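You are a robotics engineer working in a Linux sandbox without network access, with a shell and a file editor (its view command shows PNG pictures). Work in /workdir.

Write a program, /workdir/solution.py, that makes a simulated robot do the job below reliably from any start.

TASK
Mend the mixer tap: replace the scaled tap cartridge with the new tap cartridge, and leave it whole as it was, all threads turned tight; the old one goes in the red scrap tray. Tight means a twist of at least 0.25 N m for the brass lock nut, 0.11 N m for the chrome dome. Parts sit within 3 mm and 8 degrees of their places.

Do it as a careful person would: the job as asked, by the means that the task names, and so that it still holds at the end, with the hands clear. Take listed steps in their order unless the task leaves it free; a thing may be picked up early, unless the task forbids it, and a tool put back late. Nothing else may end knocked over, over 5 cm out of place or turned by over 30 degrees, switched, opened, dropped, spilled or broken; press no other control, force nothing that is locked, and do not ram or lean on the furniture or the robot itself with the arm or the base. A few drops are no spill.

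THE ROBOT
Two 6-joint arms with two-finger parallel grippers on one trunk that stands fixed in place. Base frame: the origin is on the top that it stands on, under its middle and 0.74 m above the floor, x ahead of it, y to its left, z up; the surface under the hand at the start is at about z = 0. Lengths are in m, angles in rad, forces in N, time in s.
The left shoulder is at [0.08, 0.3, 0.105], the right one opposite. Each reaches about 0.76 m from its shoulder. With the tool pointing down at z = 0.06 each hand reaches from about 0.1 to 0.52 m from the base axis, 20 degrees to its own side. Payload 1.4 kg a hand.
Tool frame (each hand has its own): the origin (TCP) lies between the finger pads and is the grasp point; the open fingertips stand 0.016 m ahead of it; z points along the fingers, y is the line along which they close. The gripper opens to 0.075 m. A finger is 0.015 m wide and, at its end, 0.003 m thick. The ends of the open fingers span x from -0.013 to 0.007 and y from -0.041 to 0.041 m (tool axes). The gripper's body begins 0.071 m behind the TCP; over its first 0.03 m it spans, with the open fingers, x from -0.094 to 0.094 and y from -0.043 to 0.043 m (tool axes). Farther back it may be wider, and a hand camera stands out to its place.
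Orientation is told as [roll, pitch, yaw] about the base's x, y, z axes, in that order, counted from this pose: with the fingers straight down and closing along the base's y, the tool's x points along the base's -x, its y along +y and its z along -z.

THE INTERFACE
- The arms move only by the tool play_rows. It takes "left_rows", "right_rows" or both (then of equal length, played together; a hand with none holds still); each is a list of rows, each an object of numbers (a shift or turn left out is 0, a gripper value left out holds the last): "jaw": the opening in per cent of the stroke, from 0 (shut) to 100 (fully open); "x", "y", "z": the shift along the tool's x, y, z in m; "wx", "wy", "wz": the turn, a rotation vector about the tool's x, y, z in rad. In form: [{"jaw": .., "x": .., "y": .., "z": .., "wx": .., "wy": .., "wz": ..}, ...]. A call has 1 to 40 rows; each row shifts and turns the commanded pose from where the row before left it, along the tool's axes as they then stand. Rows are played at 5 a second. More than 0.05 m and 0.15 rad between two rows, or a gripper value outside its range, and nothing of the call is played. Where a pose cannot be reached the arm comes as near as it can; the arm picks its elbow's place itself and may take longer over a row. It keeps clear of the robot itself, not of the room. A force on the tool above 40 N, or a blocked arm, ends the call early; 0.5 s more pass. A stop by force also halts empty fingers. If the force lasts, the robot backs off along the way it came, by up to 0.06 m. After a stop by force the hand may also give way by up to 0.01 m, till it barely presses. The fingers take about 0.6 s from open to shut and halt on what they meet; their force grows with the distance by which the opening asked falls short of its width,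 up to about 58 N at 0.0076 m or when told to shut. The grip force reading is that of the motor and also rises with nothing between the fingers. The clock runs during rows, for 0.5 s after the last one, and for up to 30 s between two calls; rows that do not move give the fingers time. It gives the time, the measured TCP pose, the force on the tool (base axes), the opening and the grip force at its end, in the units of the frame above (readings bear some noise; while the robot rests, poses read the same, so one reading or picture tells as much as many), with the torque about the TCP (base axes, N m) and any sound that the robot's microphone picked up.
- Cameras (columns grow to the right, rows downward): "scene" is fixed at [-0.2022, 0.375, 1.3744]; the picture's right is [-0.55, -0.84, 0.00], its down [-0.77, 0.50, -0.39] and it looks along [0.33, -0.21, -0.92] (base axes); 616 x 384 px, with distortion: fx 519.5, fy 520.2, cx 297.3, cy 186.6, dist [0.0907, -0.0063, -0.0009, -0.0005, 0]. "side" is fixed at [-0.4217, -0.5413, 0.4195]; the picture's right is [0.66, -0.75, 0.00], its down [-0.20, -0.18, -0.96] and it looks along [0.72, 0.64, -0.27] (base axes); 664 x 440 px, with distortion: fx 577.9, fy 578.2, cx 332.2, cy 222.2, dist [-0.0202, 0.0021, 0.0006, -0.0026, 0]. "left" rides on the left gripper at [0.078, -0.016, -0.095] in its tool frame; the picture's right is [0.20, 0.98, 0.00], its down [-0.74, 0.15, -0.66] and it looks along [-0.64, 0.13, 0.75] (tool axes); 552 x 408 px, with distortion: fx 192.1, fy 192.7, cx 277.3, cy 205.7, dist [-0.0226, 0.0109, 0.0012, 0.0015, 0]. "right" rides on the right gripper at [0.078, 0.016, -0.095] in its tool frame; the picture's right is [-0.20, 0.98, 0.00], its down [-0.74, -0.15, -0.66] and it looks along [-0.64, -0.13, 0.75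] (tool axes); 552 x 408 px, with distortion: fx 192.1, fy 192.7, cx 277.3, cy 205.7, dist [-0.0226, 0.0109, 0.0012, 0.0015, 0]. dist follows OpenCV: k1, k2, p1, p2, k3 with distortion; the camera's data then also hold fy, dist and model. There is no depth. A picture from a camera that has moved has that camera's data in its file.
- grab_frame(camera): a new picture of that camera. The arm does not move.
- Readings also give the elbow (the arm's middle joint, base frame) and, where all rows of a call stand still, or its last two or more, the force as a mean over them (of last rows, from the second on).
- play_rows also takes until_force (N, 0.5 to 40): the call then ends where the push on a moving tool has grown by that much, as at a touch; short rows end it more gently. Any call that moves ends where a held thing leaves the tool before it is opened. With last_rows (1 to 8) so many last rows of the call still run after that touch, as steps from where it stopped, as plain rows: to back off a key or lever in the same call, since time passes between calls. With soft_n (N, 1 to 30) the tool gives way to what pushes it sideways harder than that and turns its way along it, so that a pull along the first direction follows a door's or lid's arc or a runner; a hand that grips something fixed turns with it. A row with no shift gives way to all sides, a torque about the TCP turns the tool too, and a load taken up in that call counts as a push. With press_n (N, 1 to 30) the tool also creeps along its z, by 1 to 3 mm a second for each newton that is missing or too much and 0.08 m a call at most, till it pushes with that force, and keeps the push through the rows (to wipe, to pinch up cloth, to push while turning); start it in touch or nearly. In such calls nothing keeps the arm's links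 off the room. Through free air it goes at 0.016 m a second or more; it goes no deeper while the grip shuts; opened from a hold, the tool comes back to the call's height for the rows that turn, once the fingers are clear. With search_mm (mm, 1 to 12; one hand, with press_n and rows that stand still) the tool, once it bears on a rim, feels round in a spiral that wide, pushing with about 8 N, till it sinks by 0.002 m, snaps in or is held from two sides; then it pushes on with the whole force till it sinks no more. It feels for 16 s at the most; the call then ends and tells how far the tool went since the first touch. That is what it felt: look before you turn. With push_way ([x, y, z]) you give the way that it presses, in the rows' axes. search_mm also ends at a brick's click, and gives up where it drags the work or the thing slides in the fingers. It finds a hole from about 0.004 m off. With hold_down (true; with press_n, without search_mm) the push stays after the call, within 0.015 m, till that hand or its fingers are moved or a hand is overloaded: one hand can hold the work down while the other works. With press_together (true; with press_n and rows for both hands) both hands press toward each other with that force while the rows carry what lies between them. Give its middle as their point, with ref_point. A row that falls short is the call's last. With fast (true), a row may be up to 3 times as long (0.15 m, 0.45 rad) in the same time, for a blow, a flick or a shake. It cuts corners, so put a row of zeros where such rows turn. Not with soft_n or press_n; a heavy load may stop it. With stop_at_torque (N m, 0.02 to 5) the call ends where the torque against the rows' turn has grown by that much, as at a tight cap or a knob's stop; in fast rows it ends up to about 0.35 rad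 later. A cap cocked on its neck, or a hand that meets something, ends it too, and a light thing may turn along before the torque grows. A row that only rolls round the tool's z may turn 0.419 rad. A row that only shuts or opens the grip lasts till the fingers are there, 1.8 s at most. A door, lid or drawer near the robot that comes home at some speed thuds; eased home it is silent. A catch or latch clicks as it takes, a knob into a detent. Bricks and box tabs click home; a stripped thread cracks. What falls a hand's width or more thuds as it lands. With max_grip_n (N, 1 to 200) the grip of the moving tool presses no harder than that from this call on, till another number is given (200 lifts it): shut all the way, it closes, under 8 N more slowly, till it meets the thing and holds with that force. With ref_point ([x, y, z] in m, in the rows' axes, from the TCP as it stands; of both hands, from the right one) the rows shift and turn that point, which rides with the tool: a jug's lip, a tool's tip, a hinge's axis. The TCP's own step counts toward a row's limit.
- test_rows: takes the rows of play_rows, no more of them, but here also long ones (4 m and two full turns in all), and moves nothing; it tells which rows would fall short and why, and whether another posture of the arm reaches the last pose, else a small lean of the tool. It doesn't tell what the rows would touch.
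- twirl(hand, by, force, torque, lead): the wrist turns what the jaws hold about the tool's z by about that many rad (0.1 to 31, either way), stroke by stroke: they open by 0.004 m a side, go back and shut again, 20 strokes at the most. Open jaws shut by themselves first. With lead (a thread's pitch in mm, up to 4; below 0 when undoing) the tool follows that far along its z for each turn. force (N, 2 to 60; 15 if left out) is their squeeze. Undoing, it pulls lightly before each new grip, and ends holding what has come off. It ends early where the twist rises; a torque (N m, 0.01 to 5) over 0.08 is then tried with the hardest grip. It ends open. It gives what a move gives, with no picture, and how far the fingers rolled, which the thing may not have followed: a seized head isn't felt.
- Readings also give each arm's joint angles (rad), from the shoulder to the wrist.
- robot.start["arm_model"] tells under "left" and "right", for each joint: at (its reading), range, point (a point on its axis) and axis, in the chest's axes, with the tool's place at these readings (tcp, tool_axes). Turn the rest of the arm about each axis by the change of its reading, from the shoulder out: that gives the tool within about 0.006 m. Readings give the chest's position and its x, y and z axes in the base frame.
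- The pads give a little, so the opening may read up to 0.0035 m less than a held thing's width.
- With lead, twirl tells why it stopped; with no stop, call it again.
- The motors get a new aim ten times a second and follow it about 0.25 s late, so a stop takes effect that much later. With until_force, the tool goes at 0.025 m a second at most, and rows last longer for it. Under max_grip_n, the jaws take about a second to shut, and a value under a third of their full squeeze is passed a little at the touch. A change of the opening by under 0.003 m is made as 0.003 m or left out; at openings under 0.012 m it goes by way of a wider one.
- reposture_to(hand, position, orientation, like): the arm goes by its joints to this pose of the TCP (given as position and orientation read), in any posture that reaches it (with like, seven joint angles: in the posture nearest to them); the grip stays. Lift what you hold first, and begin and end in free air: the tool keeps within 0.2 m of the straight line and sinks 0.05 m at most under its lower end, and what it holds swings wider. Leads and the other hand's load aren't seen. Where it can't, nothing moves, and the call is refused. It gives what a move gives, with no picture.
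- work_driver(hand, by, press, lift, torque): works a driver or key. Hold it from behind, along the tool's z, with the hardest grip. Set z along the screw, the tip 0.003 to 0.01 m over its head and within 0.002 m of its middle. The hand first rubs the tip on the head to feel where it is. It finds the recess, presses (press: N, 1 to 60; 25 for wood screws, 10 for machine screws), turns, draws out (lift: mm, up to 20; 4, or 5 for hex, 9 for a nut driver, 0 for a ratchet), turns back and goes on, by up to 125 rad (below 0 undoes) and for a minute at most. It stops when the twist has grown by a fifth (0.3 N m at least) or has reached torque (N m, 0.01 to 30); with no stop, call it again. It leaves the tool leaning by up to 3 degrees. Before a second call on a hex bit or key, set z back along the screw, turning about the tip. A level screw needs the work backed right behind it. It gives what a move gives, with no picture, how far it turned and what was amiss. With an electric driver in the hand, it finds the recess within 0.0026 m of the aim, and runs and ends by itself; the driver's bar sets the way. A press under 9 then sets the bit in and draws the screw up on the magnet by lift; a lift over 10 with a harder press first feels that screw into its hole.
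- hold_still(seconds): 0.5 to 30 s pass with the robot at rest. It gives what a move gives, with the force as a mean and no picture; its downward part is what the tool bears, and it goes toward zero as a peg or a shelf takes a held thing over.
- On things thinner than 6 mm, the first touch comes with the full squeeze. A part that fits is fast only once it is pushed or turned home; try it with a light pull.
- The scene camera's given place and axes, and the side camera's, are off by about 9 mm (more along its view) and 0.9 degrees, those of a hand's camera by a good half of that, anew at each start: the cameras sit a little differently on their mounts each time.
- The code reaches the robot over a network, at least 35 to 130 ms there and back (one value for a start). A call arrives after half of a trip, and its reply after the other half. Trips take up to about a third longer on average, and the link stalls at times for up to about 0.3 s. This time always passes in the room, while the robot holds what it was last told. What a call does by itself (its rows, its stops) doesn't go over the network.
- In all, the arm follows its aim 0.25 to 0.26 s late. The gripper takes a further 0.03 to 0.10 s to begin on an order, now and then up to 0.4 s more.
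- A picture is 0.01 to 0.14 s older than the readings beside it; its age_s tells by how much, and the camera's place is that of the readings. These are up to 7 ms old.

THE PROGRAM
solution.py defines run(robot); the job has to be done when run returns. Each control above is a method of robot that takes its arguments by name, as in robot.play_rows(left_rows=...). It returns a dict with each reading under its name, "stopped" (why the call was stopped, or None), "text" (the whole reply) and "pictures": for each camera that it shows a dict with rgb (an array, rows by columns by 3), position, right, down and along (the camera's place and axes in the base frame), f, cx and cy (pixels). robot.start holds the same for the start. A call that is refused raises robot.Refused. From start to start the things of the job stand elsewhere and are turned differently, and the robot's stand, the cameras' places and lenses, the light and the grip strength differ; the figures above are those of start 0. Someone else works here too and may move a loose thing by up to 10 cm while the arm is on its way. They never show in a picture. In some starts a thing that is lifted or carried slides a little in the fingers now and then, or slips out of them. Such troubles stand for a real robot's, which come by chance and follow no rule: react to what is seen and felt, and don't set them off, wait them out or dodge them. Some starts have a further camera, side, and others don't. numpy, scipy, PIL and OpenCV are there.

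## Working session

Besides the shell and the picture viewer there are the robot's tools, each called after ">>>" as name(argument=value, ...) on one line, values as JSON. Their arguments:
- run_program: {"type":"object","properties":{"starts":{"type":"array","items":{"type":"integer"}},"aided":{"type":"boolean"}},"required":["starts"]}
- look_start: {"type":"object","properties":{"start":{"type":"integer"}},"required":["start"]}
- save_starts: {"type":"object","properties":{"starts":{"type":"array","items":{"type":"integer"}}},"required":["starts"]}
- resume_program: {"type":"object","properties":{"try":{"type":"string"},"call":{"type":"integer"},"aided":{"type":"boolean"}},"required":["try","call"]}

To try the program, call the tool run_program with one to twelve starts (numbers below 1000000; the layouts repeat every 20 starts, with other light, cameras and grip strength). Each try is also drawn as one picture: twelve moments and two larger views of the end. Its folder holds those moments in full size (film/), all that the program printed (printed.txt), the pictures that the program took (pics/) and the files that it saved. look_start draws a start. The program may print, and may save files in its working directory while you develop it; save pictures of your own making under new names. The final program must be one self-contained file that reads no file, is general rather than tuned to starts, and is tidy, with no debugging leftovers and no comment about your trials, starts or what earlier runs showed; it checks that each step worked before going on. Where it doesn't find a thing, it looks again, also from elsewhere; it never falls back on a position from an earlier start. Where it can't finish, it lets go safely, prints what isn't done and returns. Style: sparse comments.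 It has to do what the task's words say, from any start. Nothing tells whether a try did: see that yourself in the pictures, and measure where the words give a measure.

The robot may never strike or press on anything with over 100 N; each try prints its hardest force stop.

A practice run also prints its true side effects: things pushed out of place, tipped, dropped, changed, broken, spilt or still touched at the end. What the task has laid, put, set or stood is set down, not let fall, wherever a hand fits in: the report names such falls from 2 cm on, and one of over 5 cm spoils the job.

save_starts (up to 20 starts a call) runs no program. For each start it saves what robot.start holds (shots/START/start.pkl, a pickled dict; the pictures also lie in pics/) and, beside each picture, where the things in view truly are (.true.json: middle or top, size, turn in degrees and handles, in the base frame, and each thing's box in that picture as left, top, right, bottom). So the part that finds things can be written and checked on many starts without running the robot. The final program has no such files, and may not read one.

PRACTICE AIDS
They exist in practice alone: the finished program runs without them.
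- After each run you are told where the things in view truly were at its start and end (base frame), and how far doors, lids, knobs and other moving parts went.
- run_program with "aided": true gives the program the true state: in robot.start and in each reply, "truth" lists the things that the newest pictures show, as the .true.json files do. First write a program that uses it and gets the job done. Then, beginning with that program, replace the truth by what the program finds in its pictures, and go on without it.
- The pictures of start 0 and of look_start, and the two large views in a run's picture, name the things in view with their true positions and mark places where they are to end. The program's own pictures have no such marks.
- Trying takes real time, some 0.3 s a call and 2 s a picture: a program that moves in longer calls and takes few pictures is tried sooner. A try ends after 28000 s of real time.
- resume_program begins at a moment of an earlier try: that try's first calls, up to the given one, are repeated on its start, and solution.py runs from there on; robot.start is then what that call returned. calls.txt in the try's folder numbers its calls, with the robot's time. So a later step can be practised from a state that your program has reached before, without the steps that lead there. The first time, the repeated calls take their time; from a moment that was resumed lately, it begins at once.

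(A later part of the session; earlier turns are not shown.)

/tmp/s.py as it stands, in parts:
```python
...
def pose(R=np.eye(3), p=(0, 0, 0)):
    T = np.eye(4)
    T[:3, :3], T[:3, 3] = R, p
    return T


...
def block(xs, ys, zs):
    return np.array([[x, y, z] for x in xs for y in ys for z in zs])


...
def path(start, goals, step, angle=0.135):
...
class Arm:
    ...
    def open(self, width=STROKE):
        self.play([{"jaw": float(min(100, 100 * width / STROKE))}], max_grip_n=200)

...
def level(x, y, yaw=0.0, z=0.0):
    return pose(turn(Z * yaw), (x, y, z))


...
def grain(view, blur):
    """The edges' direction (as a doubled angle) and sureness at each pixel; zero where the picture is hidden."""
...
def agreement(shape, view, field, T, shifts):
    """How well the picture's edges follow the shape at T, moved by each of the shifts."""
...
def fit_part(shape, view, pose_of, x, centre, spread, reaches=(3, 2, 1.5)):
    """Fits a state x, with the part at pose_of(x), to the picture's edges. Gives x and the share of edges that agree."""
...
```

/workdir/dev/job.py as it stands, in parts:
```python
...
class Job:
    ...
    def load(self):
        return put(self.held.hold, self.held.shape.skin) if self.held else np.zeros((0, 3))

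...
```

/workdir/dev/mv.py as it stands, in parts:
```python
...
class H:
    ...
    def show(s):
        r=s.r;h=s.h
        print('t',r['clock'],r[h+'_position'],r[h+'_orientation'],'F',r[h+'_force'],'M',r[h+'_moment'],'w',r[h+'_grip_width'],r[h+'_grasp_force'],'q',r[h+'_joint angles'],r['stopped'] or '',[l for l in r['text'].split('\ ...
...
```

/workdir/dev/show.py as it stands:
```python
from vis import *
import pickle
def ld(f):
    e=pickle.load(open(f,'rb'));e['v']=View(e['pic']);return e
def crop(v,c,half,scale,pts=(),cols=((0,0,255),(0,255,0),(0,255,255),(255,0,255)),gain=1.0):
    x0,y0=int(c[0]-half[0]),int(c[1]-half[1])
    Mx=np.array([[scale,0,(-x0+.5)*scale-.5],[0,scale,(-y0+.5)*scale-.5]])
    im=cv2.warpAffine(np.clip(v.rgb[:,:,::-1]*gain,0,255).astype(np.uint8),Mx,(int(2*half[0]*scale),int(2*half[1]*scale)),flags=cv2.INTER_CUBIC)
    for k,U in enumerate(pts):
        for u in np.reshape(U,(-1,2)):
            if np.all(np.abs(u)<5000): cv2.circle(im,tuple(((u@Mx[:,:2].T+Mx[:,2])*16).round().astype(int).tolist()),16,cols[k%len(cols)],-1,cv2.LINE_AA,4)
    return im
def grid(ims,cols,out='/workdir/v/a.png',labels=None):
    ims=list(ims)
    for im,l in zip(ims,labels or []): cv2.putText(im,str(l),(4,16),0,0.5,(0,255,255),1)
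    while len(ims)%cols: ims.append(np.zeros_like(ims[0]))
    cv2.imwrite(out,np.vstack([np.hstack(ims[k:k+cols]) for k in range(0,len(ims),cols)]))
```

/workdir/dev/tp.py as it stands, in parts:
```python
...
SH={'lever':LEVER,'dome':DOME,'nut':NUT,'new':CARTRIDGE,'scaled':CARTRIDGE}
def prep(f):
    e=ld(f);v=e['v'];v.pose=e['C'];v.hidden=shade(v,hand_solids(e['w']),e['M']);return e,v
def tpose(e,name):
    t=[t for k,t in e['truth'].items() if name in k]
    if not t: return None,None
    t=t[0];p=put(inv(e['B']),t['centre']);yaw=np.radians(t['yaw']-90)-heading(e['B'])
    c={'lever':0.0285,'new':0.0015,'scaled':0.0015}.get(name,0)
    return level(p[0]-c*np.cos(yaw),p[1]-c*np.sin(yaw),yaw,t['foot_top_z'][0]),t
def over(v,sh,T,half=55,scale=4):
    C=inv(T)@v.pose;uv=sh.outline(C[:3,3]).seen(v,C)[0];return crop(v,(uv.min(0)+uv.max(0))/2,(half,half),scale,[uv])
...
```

>>> run_program(starts=[1,2,4,5,6,7,9,10,11,12,13,14], aided=true)

```text
start 1: the program ran to its end; ended at 675 s after 529 calls; force stops 0; side effects: none; picture: runs/031_start1/film.png
truly, at the start (base frame, m): new tap cartridge middle [0.047, 0.111, 0.032], turned 89.0 degrees; chrome dome middle [0.099, -0.075, 0.085], turned 75.0 degrees; tap lever middle [0.126, -0.082, 0.117], turned 75.0 degrees; red scrap tray top [0.277, 0.217, 0.004], turned -124.0 degrees; red scrap tray middle [0.277, 0.217, 0.014], turned 56.0 degrees
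truly, at the end (base frame, m): new tap cartridge middle [0.101, -0.075, 0.088], turned 76.0 degrees; chrome dome middle [0.099, -0.075, 0.085], turned -161.0 degrees; tap lever middle [0.127, -0.082, 0.117], turned 76.0 degrees; scaled tap cartridge middle [0.276, 0.213, 0.036], turned -50.0 degrees; red scrap tray top [0.277, 0.217, 0.004], turned -124.0 degrees; red scrap tray middle [0.277, 0.217, 0.014], turned 56.0 degrees

start 2: the program crashed; ended at 371 s after 268 calls; force stops 0; side effects: none; picture: runs/031_start2/film.png
truly, at the start (base frame, m): new tap cartridge middle [0.11, 0.105, 0.032], turned 4.0 degrees; chrome dome middle [0.12, -0.147, 0.085], turned 75.0 degrees; tap lever middle [0.147, -0.155, 0.117], turned 75.0 degrees; red scrap tray top [0.209, 0.061, 0.004], turned -108.0 degrees; red scrap tray middle [0.209, 0.061, 0.014], turned 72.0 degrees
truly, at the end (base frame, m): new tap cartridge middle [0.121, -0.148, 0.088], turned 72.0 degrees; brass lock nut middle [-0.056, -0.07, 0.012], turned -111.0 degrees; chrome dome middle [0.126, -0.014, 0.017], turned -33.0 degrees; tap lever middle [0.261, -0.088, 0.014], turned 15.0 degrees; scaled tap cartridge middle [0.209, 0.068, 0.036], turned 116.0 degrees; red scrap tray top [0.209, 0.061, 0.004], turned -108.0 degrees; leaflet middle [-0.173, -0.36, 0.133], turned 82.0 degrees; red scrap tray middle [0.209, 0.061, 0.014], turned 72.0 degrees
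Traceback (most recent call last):
  File "solution.py", line 3, in run
    def run(robot): dbg.run(job,robot)
                    ~~~~~~~^^^^^^^^^^^
  File "/workdir/dev/dbg.py", line 77, in run
    hook(m);note(robot.start);guarded(m.run,Spy(robot));ending(robot)
                              ~~~~~~~^^^^^^^^^^^^^^^^^^
  File "/workdir/dev/dbg.py", line 73, in guarded
    try: f(*a)
         ~^^^^
  File "/workdir/dev/job.py", line 476, in run
    job.mend()
    ~~~~~~~~^^
  File "/workdir/dev/dbg.py", line 61, in w
    r=f(s,*a,**k)
  File "/workdir/dev/job.py", line 469, in mend
    steps[self.done][1]()
    ~~~~~~~~~~~~~~~~~~~^^
  File "/workdir/dev/job.py", line 464, in <lambda>
    ("tighten the lock nut", lambda: self.screw_on(self.nut, 32, 0.42)),
                                     ~~~~~~~~~~~~~^^^^^^^^^^^^^^^^^^^^
  File "/workdir/dev/dbg.py", line 61, in w
    r=f(s,*a,**k)
  File "/workdir/dev/job.py", line 291, in screw_on
    self.fetch(part, part.yaws)
    ~~~~~~~~~~^^^^^^^^^^^^^^^^^
  File "/workdir/dev/dbg.py", line 61, in w
    r=f(s,*a,**k)
  File "/workdir/dev/job.py", line 437, in fetch
    self.locate(part)
    ~~~~~~~~~~~^^^^^^
  File "/workdir/dev/job.py", line 383, in locate
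    self.travel(self.viewpoint(part.pose))
    ~~~~~~~~~~~^^^^^^^^^^^^^^^^^^^^^^^^^^^
  File "/workdir/dev/job.py", line 122, in travel
    way = self.plan.route(goal, height, width=self.arm.width, load=self.load())
  File "/workdir/dev/room.py", line 110, in route
    ends = [(T[:3, 3], max(self.clearance(self.arm.eased(T), **how), -0.01) - 0.003) for T in (start, goal)]
             ~^^^^^^^
TypeError: 'NoneType' object is not subscriptable

start 4: the program ran to its end; ended at 637 s after 429 calls; force stops 0; side effects: none; picture: runs/031_start4/film.png
truly, at the start (base frame, m): new tap cartridge middle [0.193, 0.011, 0.032], turned -155.0 degrees; chrome dome middle [0.228, -0.162, 0.085], turned 91.0 degrees; tap lever middle [0.256, -0.161, 0.117], turned 91.0 degrees; red scrap tray top [0.246, 0.133, 0.004], turned -109.0 degrees; red scrap tray middle [0.246, 0.133, 0.014], turned 71.0 degrees
truly, at the end (base frame, m): new tap cartridge middle [0.229, -0.162, 0.088], turned 93.0 degrees; chrome dome middle [0.228, -0.162, 0.085], turned -157.0 degrees; tap lever middle [0.256, -0.161, 0.117], turned 92.0 degrees; scaled tap cartridge middle [0.246, 0.136, 0.036], turned 176.0 degrees; red scrap tray top [0.246, 0.133, 0.004], turned -109.0 degrees; red scrap tray middle [0.246, 0.133, 0.014], turned 71.0 degrees

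start 5: the program ran to its end; ended at 270 s after 167 calls; force stops 0; side effects: none; picture: runs/031_start5/film.png
truly, at the start (base frame, m): new tap cartridge middle [0.074, -0.058, 0.032], turned 132.0 degrees; chrome dome middle [0.172, -0.195, 0.085], turned 89.0 degrees; tap lever middle [0.201, -0.196, 0.117], turned 89.0 degrees; red scrap tray top [0.212, 0.009, 0.004], turned 113.0 degrees; red scrap tray middle [0.212, 0.009, 0.014], turned -67.0 degrees
truly, at the end (base frame, m): new tap cartridge middle [0.074, -0.058, 0.032], turned 132.0 degrees; brass lock nut middle [-0.017, -0.126, 0.012], turned -118.0 degrees; chrome dome middle [0.297, -0.128, 0.017], turned -11.0 degrees; tap lever middle [0.257, -0.313, 0.014], turned -61.0 degrees; scaled tap cartridge middle [0.213, 0.011, 0.036], turned 113.0 degrees; red scrap tray top [0.212, 0.009, 0.004], turned 113.0 degrees; red scrap tray middle [0.212, 0.009, 0.014], turned -67.0 degrees; leaflet middle [-0.142, -0.436, 0.133], turned 99.0 degrees
Not done: Stuck('the hand has no room at the new cartridge')

start 6: the program ran to its end; ended at 445 s after 350 calls; force stops 0; side effects: ut tap cartridge is still touched; picture: runs/031_start6/film.png
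truly, at the start (base frame, m): new tap cartridge middle [0.153, -0.041, 0.032], turned -4.0 degrees; chrome dome middle [0.159, -0.207, 0.085], turned 85.0 degrees; tap lever middle [0.187, -0.21, 0.117], turned 85.0 degrees; red scrap tray top [0.267, 0.009, 0.004], turned -99.0 degrees; red scrap tray middle [0.267, 0.009, 0.014], turned 81.0 degrees
truly, at the end (base frame, m): new tap cartridge middle [0.16, -0.203, 0.114], turned 95.0 degrees; brass lock nut middle [0.261, -0.3, 0.012], turned 115.0 degrees; chrome dome middle [0.041, -0.127, 0.017], turned -96.0 degrees; tap lever middle [0.32, -0.16, 0.014], turned 86.0 degrees; scaled tap cartridge middle [0.266, 0.002, 0.036], turned 96.0 degrees; red scrap tray top [0.267, 0.009, 0.004], turned -99.0 degrees; red scrap tray middle [0.267, 0.009, 0.014], turned 81.0 degrees; leaflet middle [-0.138, -0.276, 0.133], turned 84.0 degrees
Not done: Stuck("the new cartridge doesn't go on")

start 7: the program ran to its end; ended at 325 s after 198 calls; force stops 0; side effects: none; picture: runs/031_start7/film.png
truly, at the start (base frame, m): new tap cartridge middle [0.08, 0.147, 0.032], turned -145.0 degrees; chrome dome middle [0.113, -0.061, 0.085], turned 84.0 degrees; tap lever middle [0.142, -0.063, 0.117], turned 84.0 degrees; red scrap tray top [0.192, 0.129, 0.004], turned -119.0 degrees; red scrap tray middle [0.192, 0.129, 0.014], turned 61.0 degrees
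truly, at the end (base frame, m): new tap cartridge middle [0.08, 0.147, 0.032], turned -145.0 degrees; brass lock nut middle [0.276, -0.096, 0.012], turned 60.0 degrees; chrome dome middle [0.243, 0.0, 0.017], turned 42.0 degrees; tap lever middle [0.235, -0.198, 0.014], turned 55.0 degrees; scaled tap cartridge middle [0.193, 0.126, 0.036], turned 62.0 degrees; red scrap tray top [0.192, 0.129, 0.004], turned -119.0 degrees; red scrap tray middle [0.192, 0.129, 0.014], turned 61.0 degrees
Not done: Stuck('the hand has no room at the new cartridge')

start 9: the program ran to its end; ended at 647 s after 466 calls; force stops 0; side effects: none; picture: runs/031_start9/film.png
truly, at the start (base frame, m): new tap cartridge middle [0.148, -0.023, 0.032], turned 97.0 degrees; chrome dome middle [0.135, 0.114, 0.085], turned -79.0 degrees; tap lever middle [0.107, 0.108, 0.117], turned -79.0 degrees; red scrap tray top [0.12, -0.137, 0.004], turned 84.0 degrees; leaflet middle [0.401, 0.302, 0.133], turned -93.0 degrees; red scrap tray middle [0.12, -0.137, 0.014], turned -96.0 degrees
truly, at the end (base frame, m): new tap cartridge middle [0.134, 0.113, 0.088], turned -76.0 degrees; chrome dome middle [0.135, 0.114, 0.085], turned -116.0 degrees; tap lever middle [0.107, 0.108, 0.117], turned -78.0 degrees; scaled tap cartridge middle [0.122, -0.139, 0.036], turned -96.0 degrees; red scrap tray top [0.12, -0.137, 0.004], turned 84.0 degrees; leaflet middle [0.401, 0.302, 0.133], turned -93.0 degrees; red scrap tray middle [0.12, -0.137, 0.014], turned -96.0 degrees

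start 10: the program ran to its end; ended at 997 s after 883 calls; force stops 0; side effects: ut tap lever is still touched; picture: runs/031_start10/film.png
truly, at the start (base frame, m): new tap cartridge middle [0.174, -0.019, 0.032], turned -60.0 degrees; chrome dome middle [0.142, 0.106, 0.085], turned -98.0 degrees; tap lever middle [0.114, 0.11, 0.117], turned -98.0 degrees; red scrap tray top [0.143, -0.149, 0.004], turned -114.0 degrees; leaflet middle [0.395, 0.204, 0.133], turned -90.0 degrees; red scrap tray middle [0.143, -0.149, 0.014], turned 66.0 degrees
truly, at the end (base frame, m): new tap cartridge middle [0.141, 0.106, 0.088], turned -96.0 degrees; chrome dome middle [0.142, 0.106, 0.085], turned -177.0 degrees; tap lever middle [0.111, 0.106, 0.137], turned -93.0 degrees; scaled tap cartridge middle [0.142, -0.151, 0.036], turned -54.0 degrees; red scrap tray top [0.143, -0.149, 0.004], turned -114.0 degrees; leaflet middle [0.395, 0.204, 0.133], turned -90.0 degrees; red scrap tray middle [0.143, -0.149, 0.014], turned 66.0 degrees
Not done: Stuck("the lever doesn't go on")

start 11: the program ran to its end; ended at 280 s after 166 calls; force stops 0; side effects: none; picture: runs/031_start11/film.png
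truly, at the start (base frame, m): new tap cartridge middle [0.084, -0.019, 0.032], turned 75.0 degrees; chrome dome middle [0.187, -0.195, 0.085], turned 91.0 degrees; tap lever middle [0.215, -0.194, 0.117], turned 91.0 degrees; red scrap tray top [0.258, 0.0, 0.004], turned -88.0 degrees; red scrap tray middle [0.258, 0.0, 0.014], turned 92.0 degrees
truly, at the end (base frame, m): new tap cartridge middle [0.084, -0.019, 0.032], turned 75.0 degrees; brass lock nut middle [0.062, -0.128, 0.012], turned -95.0 degrees; chrome dome middle [0.313, -0.127, 0.017], turned -17.0 degrees; tap lever middle [0.263, -0.353, 0.014], turned 32.0 degrees; scaled tap cartridge middle [0.258, 0.0, 0.036], turned 104.0 degrees; red scrap tray top [0.258, 0.0, 0.004], turned -88.0 degrees; red scrap tray middle [0.258, 0.0, 0.014], turned 92.0 degrees; leaflet middle [-0.132, -0.44, 0.133], turned 98.0 degrees
Not done: Stuck('the hand has no room at the new cartridge')

start 12: the program ran to its end; ended at 456 s after 386 calls; force stops 0; side effects: ut tap cartridge is still touched; picture: runs/031_start12/film.png
truly, at the start (base frame, m): new tap cartridge middle [0.212, -0.051, 0.032], turned -1.0 degrees; chrome dome middle [0.069, -0.108, 0.085], turned 51.0 degrees; tap lever middle [0.091, -0.126, 0.117], turned 51.0 degrees; red scrap tray top [0.34, 0.107, 0.004], turned -130.0 degrees; red scrap tray middle [0.34, 0.107, 0.014], turned 50.0 degrees
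truly, at the end (base frame, m): new tap cartridge middle [0.072, -0.103, 0.114], turned 66.0 degrees; brass lock nut middle [-0.104, -0.196, 0.012], turned -114.0 degrees; chrome dome middle [-0.078, -0.084, 0.017], turned 57.0 degrees; tap lever middle [0.137, 0.008, 0.014], turned 21.0 degrees; scaled tap cartridge middle [0.342, 0.11, 0.036], turned 79.0 degrees; red scrap tray top [0.34, 0.107, 0.004], turned -130.0 degrees; red scrap tray middle [0.34, 0.107, 0.014], turned 50.0 degrees; leaflet middle [-0.272, -0.002, 0.133], turned 44.0 degrees
Not done: Stuck("the new cartridge doesn't go on")

start 13: the program ran to its end; ended at 662 s after 487 calls; force stops 0; side effects: none; picture: runs/031_start13/film.png
truly, at the start (base frame, m): new tap cartridge middle [0.244, -0.045, 0.032], turned -125.0 degrees; chrome dome middle [0.139, -0.146, 0.085], turned 93.0 degrees; tap lever middle [0.168, -0.145, 0.117], turned 93.0 degrees; red scrap tray top [0.219, 0.137, 0.004], turned -69.0 degrees; red scrap tray middle [0.219, 0.137, 0.014], turned 111.0 degrees
truly, at the end (base frame, m): new tap cartridge middle [0.141, -0.146, 0.088], turned 94.0 degrees; chrome dome middle [0.139, -0.146, 0.085], turned 148.0 degrees; tap lever middle [0.168, -0.145, 0.117], turned 93.0 degrees; scaled tap cartridge middle [0.215, 0.129, 0.036], turned 171.0 degrees; red scrap tray top [0.219, 0.137, 0.004], turned -69.0 degrees; red scrap tray middle [0.219, 0.137, 0.014], turned 111.0 degrees

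start 14: the program ran to its end; ended at 752 s after 595 calls; force stops 0; side effects: none; picture: runs/031_start14/film.png
truly, at the start (base frame, m): new tap cartridge middle [0.023, -0.168, 0.032], turned -54.0 degrees; chrome dome middle [0.127, -0.148, 0.085], turned 94.0 degrees; tap lever middle [0.156, -0.146, 0.117], turned 94.0 degrees; red scrap tray top [0.161, 0.089, 0.004], turned -114.0 degrees; red scrap tray middle [0.161, 0.089, 0.014], turned 66.0 degrees
truly, at the end (base frame, m): new tap cartridge middle [0.129, -0.148, 0.088], turned 92.0 degrees; chrome dome middle [0.127, -0.148, 0.085], turned 76.0 degrees; tap lever middle [0.265, -0.235, 0.014], turned 21.0 degrees; scaled tap cartridge middle [0.16, 0.086, 0.036], turned 81.0 degrees; red scrap tray top [0.161, 0.089, 0.004], turned -114.0 degrees; red scrap tray middle [0.161, 0.089, 0.014], turned 66.0 degrees
Not done: Slipped(<job.Part object at 0x7f310ca9c3e0>)
```

```bash
cd /workdir; for k in 1 2 4 5 6 7 9 10 11 12 13 14; do echo "--- $k"; dev/lg 031_start$k/ '!' 150 | grep -v -E 'heard: (pop|snap)' | head -8; done 2>&1 | head -90; cat dev/lg
```

```text
--- 1
sed: can't read /workdir/runs/031_start1/film/log.txt: No such file or directory
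--- 2
sed: can't read /workdir/runs/031_start2/film/log.txt: No such file or directory
--- 4
sed: can't read /workdir/runs/031_start4/film/log.txt: No such file or directory
--- 5
sed: can't read /workdir/runs/031_start5/film/log.txt: No such file or directory
--- 6
sed: can't read /workdir/runs/031_start6/film/log.txt: No such file or directory
--- 7
sed: can't read /workdir/runs/031_start7/film/log.txt: No such file or directory
--- 9
sed: can't read /workdir/runs/031_start9/film/log.txt: No such file or directory
--- 10
sed: can't read /workdir/runs/031_start10/film/log.txt: No such file or directory
--- 11
sed: can't read /workdir/runs/031_start11/film/log.txt: No such file or directory
--- 12
sed: can't read /workdir/runs/031_start12/film/log.txt: No such file or directory
--- 13
sed: can't read /workdir/runs/031_start13/film/log.txt: No such file or directory
--- 14
sed: can't read /workdir/runs/031_start14/film/log.txt: No such file or directory
#!/bin/bash
# usage: lg run_start [grep-pattern] [width]
f=$(ls -d /workdir/runs/$1*/ | head -1)log.txt
sed 's/ cartridge//g; s/; the commanded pose.*//; s/ (right hand)//; s/ (left hand)//; s/, / /g; s/\.0\b//g' $f | grep -E -e "${2:-.}" | cut -c1-${3:-200}
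```

```bash
cd /workdir; sed -i 's|f=$(ls -d /workdir/runs/$1\*/ \| head -1)log.txt|f=/workdir/runs/$1/log.txt|' dev/lg; sed -i 's|runs/$1\*/job_|runs/$1/job_|' dev/res; for k in 1 2 4 5 6 7 9 10 11 12 13 14; do echo "--- $k"; dev/lg 031_start$k '!' 150 | grep -v -E 'heard: (pop|snap)' | head -8; done 2>&1 | head -90; dev/lg 031_start14 | tail -22
```

```text
--- 1
--- 2
263 !!MOVED brass lock nut [-0.001 -0.106 0.012] [-0.056 -0.07 0.012] -111 -111 0
!!CRASH Traceback (most recent call last):
--- 4
--- 5
138 !!MOVED brass lock nut [-0.019 -0.133 0.021] [-0.017 -0.126 0.012] -118 -118 0
--- 6
--- 7
189 !!TEXT right hand out of reach approached as far as the arm can: row 27 (row 27: the arm would meet the other arm; short by 0.006 m and 0.087 rad)
--- 9
--- 10
485 !!TEXT left hand out of reach approached as far as the arm can: row 2 (row 2: joint 6 at its end (1 is at the shoulder); short by 0.001 m and 0.05
488 !!TEXT left hand out of reach approached as far as the arm can: row 1 (row 1: joint 6 at its end (1 is at the shoulder); short by 0.002 m and 0.08
490 !!TEXT left hand out of reach approached as far as the arm can: row 1 (row 1: joint 6 at its end (1 is at the shoulder); short by 0.002 m and 0.07
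492 !!TEXT left hand out of reach approached as far as the arm can: row 1 (row 1: joint 6 at its end (1 is at the shoulder); short by 0.009 m and 0.08
494 !!TEXT left hand out of reach approached as far as the arm can: row 1 (row 1: joint 6 at its end (1 is at the shoulder); short by 0.01 m and 0.07 
496 !!TEXT left hand out of reach approached as far as the arm can: row 1 (row 1: joint 6 at its end (1 is at the shoulder); short by 0.012 m and 0.07
499 !!TEXT left hand out of reach approached as far as the arm can: row 1 (row 1: joint 6 at its end (1 is at the shoulder); short by 0.013 m and 0.07
501 !!TEXT left hand out of reach approached as far as the arm can: row 1 (row 1: joint 6 at its end (1 is at the shoulder); short by 0.005 m and 0.01
--- 11
--- 12
73 !test right hand would fall short: row 14 15 16 17 18 19 20 21 22 (row 14: the arm would meet the robot's body; short by 0.012 m and 0.105 rad; ano
74 !test right hand would fall short: row 17 18 19 20 21 22 23 24 25 26 27 28 29 30 31 32 33 (row 17: the arm would meet the robot's body; short by 0.
--- 13
--- 14
167 !!TEXT right hand out of reach approached as far as the arm can: row 3 (row 3: the arm would meet the robot's body; short by 0.008 m and 0.017 rad
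169 !!TEXT right hand out of reach approached as far as the arm can: row 1 (row 1: the arm would meet the robot's body; short by 0.008 m and 0.017 rad
171 !!TEXT right hand out of reach approached as far as the arm can: row 1 (row 1: the arm would meet the robot's body; short by 0.009 m and 0.035 rad
173 !!TEXT right hand out of reach approached as far as the arm can: row 1 (row 1: the arm would meet the robot's body; short by 0.008 m and 0.035 rad
175 !!TEXT right hand out of reach approached as far as the arm can: row 1 (row 1: the arm would meet the robot's body; short by 0.009 m and 0.035 rad
178 !!TEXT right hand out of reach approached as far as the arm can: row 1 (row 1: the arm would meet the robot's body; short by 0.011 m and 0.052 rad
180 !!TEXT right hand out of reach approached as far as the arm can: row 1 (row 1: the arm would meet the robot's body; short by 0.011 m and 0.052 rad
182 !!TEXT right hand out of reach approached as far as the arm can: row 1 (row 1: the arm would meet the robot's body; short by 0.014 m and 0.07 rad)
581 pick/settle t740 p[128.8 -45.6 17.1] tilt[-0.4 -0] yaw-43.1 off [1.1 -0.3 -0.4] F [-2.4 -1.5 -0.6] Mz 0.01 w 0.0747 g 0
582 pick/settle t740.8 p[130.9 -45.9 17.1] tilt[0.2 0] yaw-42.9 off [-1 -0 -0.4] F [0.6 0.4 0.9] Mz -0.04 w 0.0747 g 0.1
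583 fetch/pick LOOK 46 p[130.3 -46.5 16.6] tilt[-0 -0] yaw-43.1 shift [-0.5 -0.6 -0.5]
583 -> sight lever True p[131.7 -47 0.3] tilt[0 0] yaw-32 true[132.4 -46.9 0] tilt0 yaw-30
584 pick/settle t742 p[129.2 -45.9 16.3] tilt[-0.3 -0.1] yaw-43.8 off [0.3 1 1] F [-0.1 0.2 0.6] Mz 0.07 w 0.0747 g 0
585 pick/settle t742.8 p[129.4 -45.7 16.4] tilt[-0.2 -0.2] yaw-44.2 off [0.1 0.8 0.9] F [1.4 0.1 1.7] Mz 0.04 w 0.0747 g 0
586 pick/settle t743.6 p[129.4 -45.2 16.6] tilt[-0.2 -0] yaw-44.1 off [0.1 0.3 0.7] F [1.1 1.2 -0.1] Mz -0.04 w 0.0747 g 0.1
587 fetch/pick LOOK 47 p[130 -45.7 16.9] tilt[-0.2 -0.1] yaw-44.3 shift [0.6 -0.5 0.3]
587 -> sight lever True p[131.9 -47.2 0.3] tilt[0 0] yaw-31.5 true[132.4 -46.9 0] tilt0 yaw-30
588 take/grip t745.7 p[129.6 -45.5 17] tilt[-0.3 -0.1] yaw-44.2 off [-0.1 0.5 0.3] F [1.1 -0.1 -0.4] Mz 0 w 0.0409 g 42.9
589 fetch/pick t746.7 p[127.4 -44.5 36.2] tilt[-0.7 -0.3] yaw-44 off [2.2 -0.9 0.7] F [-0.1 -0.9 -2.1] Mz 0.03 w 0.0409 g 42.6
590 fetch/pick LOOK 61 p[128 -44.7 35.7] tilt[-0.7 -0.3] yaw-44.1 shift [0.6 -0.2 -0.5]
590 -> check_hold lever hold p[-4.2 -0.3 17.4] tilt[0.3 -0.3] yaw-14.3 at p[130.6 -47.9 18.3] tilt[0.3 0.3] yaw-29.8 true[131.4 -46.8 19] tilt0 yaw-30
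590 == offer lever t746.7 cpu16
592 !!TEXT stopped in row 5: the held thing left the tool
593 offer/travel t749.5 p[129.3 -44.5 117.4] tilt[-0.9 -0.3] yaw-43.9 off [0 0 0] F [-1.2 -1.1 -0.7] Mz -0.02 w 0 g 41.8
593 == END t749.5 cpu16
== FINAL lever true[123.3 -69.2 0] tilt0 yaw-73
== FINAL dome true[0 0 68] tilt0 yaw-18
== FINAL lock nut unseen
== FINAL scaled true[47.8 231.5 4] tilt0 yaw-13
== FINAL new true[0.5 -0.1 56] tilt0 yaw-2
```

```bash
cd /workdir; dev/lg 031_start6 '==|->|grip' 170 | awk '$1>=150' | head -40; echo; dev/lg 031_start12 '==|->|grip' 170 | awk '$1>=170' | head -36
```

```text
152 -> check_hold scaled hold p[-2.1 0.1 68.7] tilt[1.1 -0.1] yaw0.1 at p[88.4 223.7 40.7] tilt[-1 -0.5] yaw11.5 true[90.5 221.6 38] tilt0 yaw11
156 -> sink scaled 0.0058
159 == press_in new t294.5 cpu9
159 == fetch new t294.5 cpu9
162 -> sight new True p[-23.2 166.3 3] tilt[0 0] yaw7.7 true[-20.5 166.3 0] tilt0 yaw-89
165 -> sight new True p[-23.1 167 3.8] tilt[0 0] yaw5.4 true[-20.5 166.3 0] tilt0 yaw-89
165 -> find_rib new True [0.7501000165939331 0.3521000146865845] p[-23.1 167 3.8] tilt[0 0] yaw-84.6 true[-20.5 166.3 0] tilt0 yaw-89
168 -> sight new True p[-22.8 167.2 3.3] tilt[0 0] yaw-86.6 true[-20.5 166.3 0] tilt0 yaw-89
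170 -> sight new True p[-22.9 167.3 3.9] tilt[0 0] yaw-88.3 true[-20.5 166.3 0] tilt0 yaw-89
173 -> sight new True p[-21.8 167.7 1.7] tilt[0 0] yaw-93 true[-20.5 166.3 0] tilt0 yaw-89
179 -> sight new True p[-21.6 167.6 1.5] tilt[0 0] yaw-83 true[-20.5 166.3 0] tilt0 yaw-89
185 -> sight new True p[-21.7 167.5 1.1] tilt[0 0] yaw-81.7 true[-20.5 166.3 0] tilt0 yaw-89
187 -> sight new True p[-22.1 167.4 1.1] tilt[0 0] yaw-92 true[-20.5 166.3 0] tilt0 yaw-89
188 take/grip t318.7 p[-22.7 167.6 66.2] tilt[-0.2 -0.1] yaw8.3 off [0 -0.3 0.4] F [0.2 -0.1 0.1] Mz -0.03 w 0.0081 g 43.2
190 -> check_hold new hold p[-1.9 0.3 66.9] tilt[0 -0.1] yaw100.3 at p[-21.4 167 17.2] tilt[0.6 0.5] yaw-91.9 true[-20.6 165.3 18] tilt1 yaw-81
190 == offer new t319.8 cpu10
193 -> check_hold new hold p[-1.5 0.3 65.2] tilt[0.8 -0.1] yaw100.3 at p[-1.3 1.6 92.6] tilt[-0.5 -2.4] yaw0 true[-1.6 0.7 91] tilt2 yaw10
201 -> sink new 0.0788
203 -> check_hold new hold p[-1.5 0.3 65] tilt[0.9 -0.1] yaw100.3 at p[-0 0.3 81.5] tilt[0 0.2] yaw0.3 true[0.4 0.9 80] tilt1 yaw10
214 -> sink new 0.0791
221 -> sink new 0.0788
248 -> sink new 0.0786
253 -> sink new 0.0784
258 -> sink new 0.0806
279 -> sink new 0.0788
284 -> sink new 0.0807
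294 -> sink new 0.0784
304 -> sink new 0.0801
319 -> sink new 0.0791
324 -> sink new 0.0782
336 -> sink new 0.0811
347 -> sink new 0.0804
348 == END t442.8 cpu12
== FINAL lever true[127.8 60.4 0] tilt0 yaw1
== FINAL dome true[-124.5 69.4 0] tilt0 yaw179
== FINAL lock nut true[109.7 -83.8 0] tilt0 yaw30
== FINAL scaled true[86.9 217.2 4] tilt0 yaw11
== FINAL new true[-0.8 3.8 82] tilt0 yaw10

171 -> sight new True p[74.2 135.6 1.9] tilt[0 0] yaw-57.9 true[74.3 135.5 0] tilt0 yaw-52
172 take/grip t294.8 p[72.7 133.8 66.3] tilt[-0.1 -0.1] yaw47.8 off [0.5 1.1 1.2] F [-1 0.2 0.1] Mz 0.03 w 0.0081 g 42
174 -> check_hold new hold p[-3.9 0.1 65.5] tilt[1 -0] yaw105.7 at p[74.9 136 20.1] tilt[-0.5 -0.5] yaw-57.8 true[75.5 135.1 18] tilt0 yaw-41
174 == offer new t295.8 cpu11
177 -> check_hold new hold p[-3.6 0.1 64.7] tilt[1.2 -0] yaw105.7 at p[-0.4 -0.5 90.4] tilt[0.9 -1.7] yaw-0.4 true[-0 -0.6 89] tilt1 yaw16
193 -> sink new 0.0787
195 -> check_hold new hold p[-3.6 0.1 64.2] tilt[1.4 -0] yaw105.7 at p[-0.3 0.1 83] tilt[0 -0.3] yaw-0.1 true[0.1 0.8 82] tilt0 yaw16
211 -> sink new 0.0783
221 -> sink new 0.079
228 -> sink new 0.079
244 -> sink new 0.0785
271 -> sink new 0.0791
288 -> sink new 0.0783
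310 -> sink new 0.0803
330 -> sink new 0.0783
341 -> sink new 0.0803
348 -> sink new 0.0805
353 -> sink new 0.0779
376 -> sink new 0.0781
383 -> sink new 0.0806
384 == END t453.4 cpu13
== FINAL lever true[-44.8 147.2 0] tilt0 yaw-30
== FINAL dome true[-129.3 -73.9 0] tilt0 yaw6
== FINAL lock nut true[-79.1 -177.3 0] tilt0 yaw-165
== FINAL scaled true[73.6 340.5 4] tilt0 yaw28
== FINAL new true[-2.3 5.4 82] tilt0 yaw15
```

```bash
cd /workdir; cat > dev/idx.py <<'E'
import glob,pickle,sys,os
out=[]
for f in sorted(glob.glob('/workdir/runs/03*/my_*.pkl')):
    e=pickle.load(open(f,'rb'));e.pop('pic');e['f']=f;out.append(e)
pickle.dump(out,open('/tmp/idx.pk','wb'));print(len(out))
import collections;print(collections.Counter((e['who'],e['held'] and e['held'][0]) for e in out))
E
python dev/idx.py; python - <<'E'
import sys;sys.path.insert(0,'/workdir/dev')
from show import *
I=pickle.load(open('/tmp/idx.pk','rb'))
L=[e for e in I if e['who']=='fetch/locate'][::7][:6]
print(L[0]['truth'])
grid([np.uint8(ld(e['f'])['v'].rgb[:,:,::-1]).copy() for e in L],3,labels=[e['f'][14:] for e in L])
E
```

```text
1120
Counter({('regrip/centre', None): 258, ('come_down/centre', None): 217, ('fetch/pick', None): 127, ('offer/centre', 'new cartridge'): 121, ('offer/centre', 'lever'): 98, ('mend/find_tap', None): 48, ('fetch/locate', None): 40, ('offer/centre', 'lock nut'): 32, ('offer/centre', 'dome'): 32, ('fetch/find_rib', None): 23, ('park/stand', 'lever'): 15, ('park/stand', 'dome'): 15, ('press_in/offer', 'new cartridge'): 14, ('park/stand', 'lock nut'): 13, ('scrap/stand', 'scaled cartridge'): 13, ('fetch/pick', 'new cartridge'): 10, ('press_in/offer', 'lever'): 9, ('fetch/pick', 'lock nut'): 7, ('screw_on/offer', 'lock nut'): 7, ('fetch/pick', 'dome'): 7, ('screw_on/offer', 'dome'):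 7, ('fetch/pick', 'lever'): 7})
{'new tap cartridge': {'name': 'new tap cartridge', 'centre': [-0.007, -0.161, 0.032], 'size': [0.035, 0.038, 0.064], 'yaw': -15.0, 'tilt': 0, 'foot_top_z': [0.0, 0.064]}, 'chrome dome': {'name': 'chrome dome', 'centre': [0.307, 0.013, 0.017], 'size': [0.054, 0.054, 0.034], 'yaw': 110.0, 'tilt': 0, 'foot_top_z': [0.0, 0.034]}, 'tap lever': {'name': 'tap lever', 'centre': [0.072, -0.056, 0.014], 'size': [0.042, 0.099, 0.027], 'yaw': -69.0, 'tilt': 0, 'foot_top_z': [0.0, 0.027]}, 'scaled tap cartridge': {'name': 'scaled tap cartridge', 'centre': [0.215, -0.092, 0.036], 'size': [0.035, 0.038, 0.064], 'yaw': -68.0, 'tilt': 0, 'foot_top_z': [0.004, 0.068]}, 'red scrap tray': {'name': 'red scrap tray', 'centre': [0.218, -0.092, 0.014], 'size': [0.12, 0.1, 0.028], 'yaw': -68.0, 'tilt': 0, 'foot_top_z': [0.0, 0.028]}}
```

View /workdir/v/a.png

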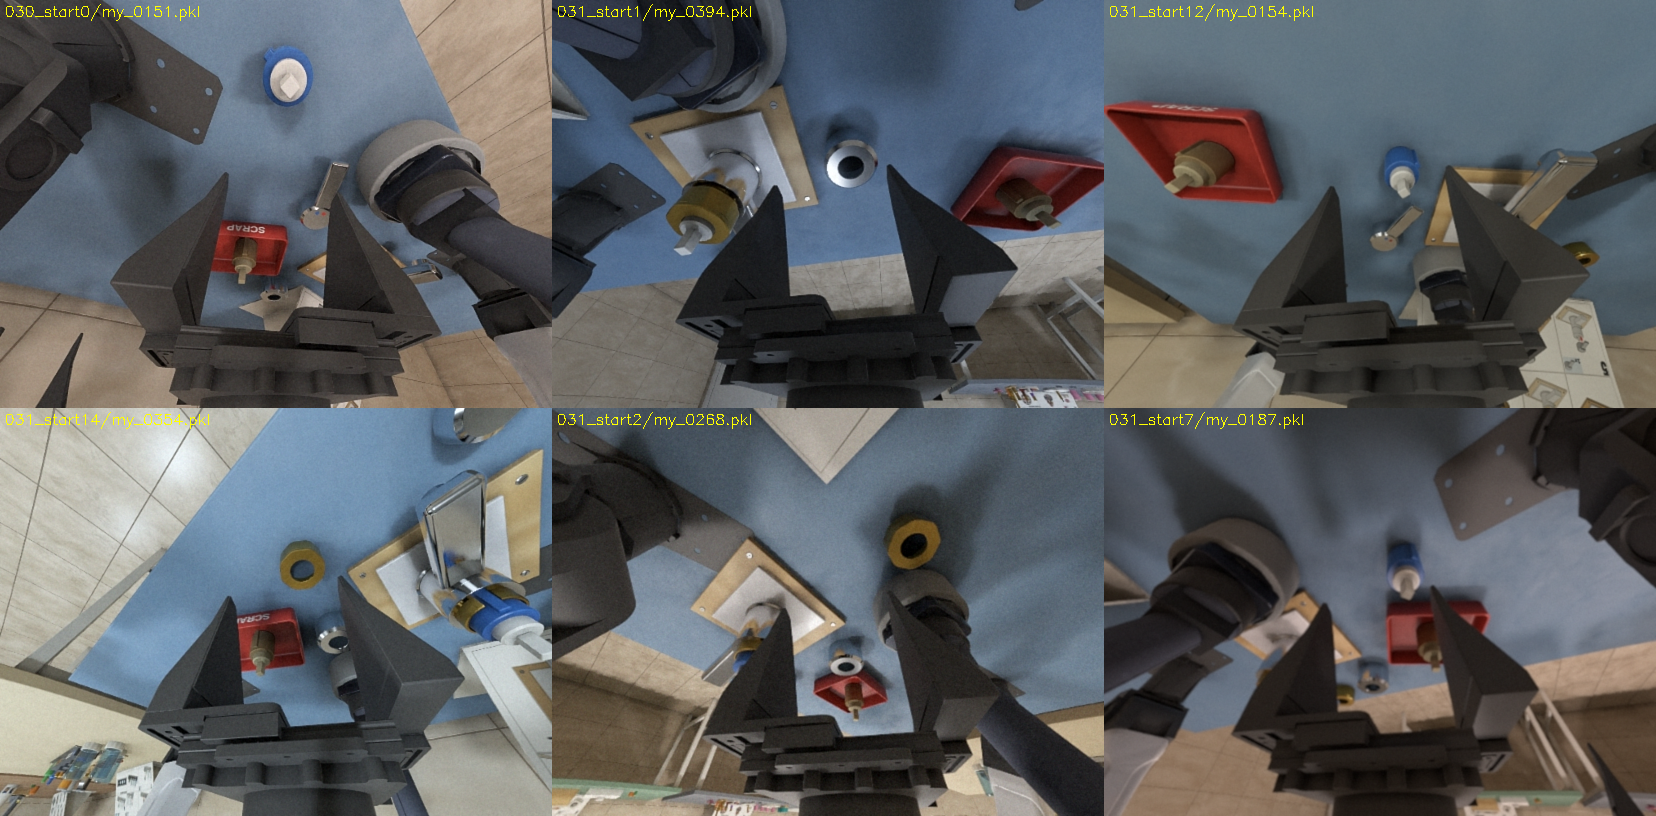

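```bash
cd /workdir; python - <<'E'
import sys;sys.path.insert(0,'/workdir/dev')
from tp import *
import show
I=pickle.load(open('/tmp/idx.pk','rb'))
ims=[];lab=[]
for name,key,n in (('new','new cartridge',8),('lever','lever',4)):
    L=[e for e in I if e['who'] in('fetch/pick','fetch/find_rib') and not e['held'] and e['board']>40 and e['poses'][key] is not None and np.linalg.norm((e['poses'][key]-e['T'])[:2,3])<0.04]
    print(len(L))
    for e in L[::max(1,len(L)//n)][:n]:
        f=e['f'];e,v=prep(f);T,t=tpose(e,name);sh=SH[name]
        g=np.arange(-.006,.0061,.001);S=block(g,g,[0]);sc=agreement(sh,v,grain(v,0),T,S)
        x=np.r_[S[sc.argmax()],0];fn=lambda x:pose(p=x[:3])@T@level(0,0,x[3]);x,q=fit_part(sh,v,fn,x,np.zeros(4),[.01,.01,.0003,.01])
        ims.append(over(v,sh,fn(x),*((80,2.5) if name=='lever' else (50,4))));lab.append(f[18:-4]+' %.2f'%q)
show.grid(ims,4,labels=lab)
E
```

```text
67
31
```

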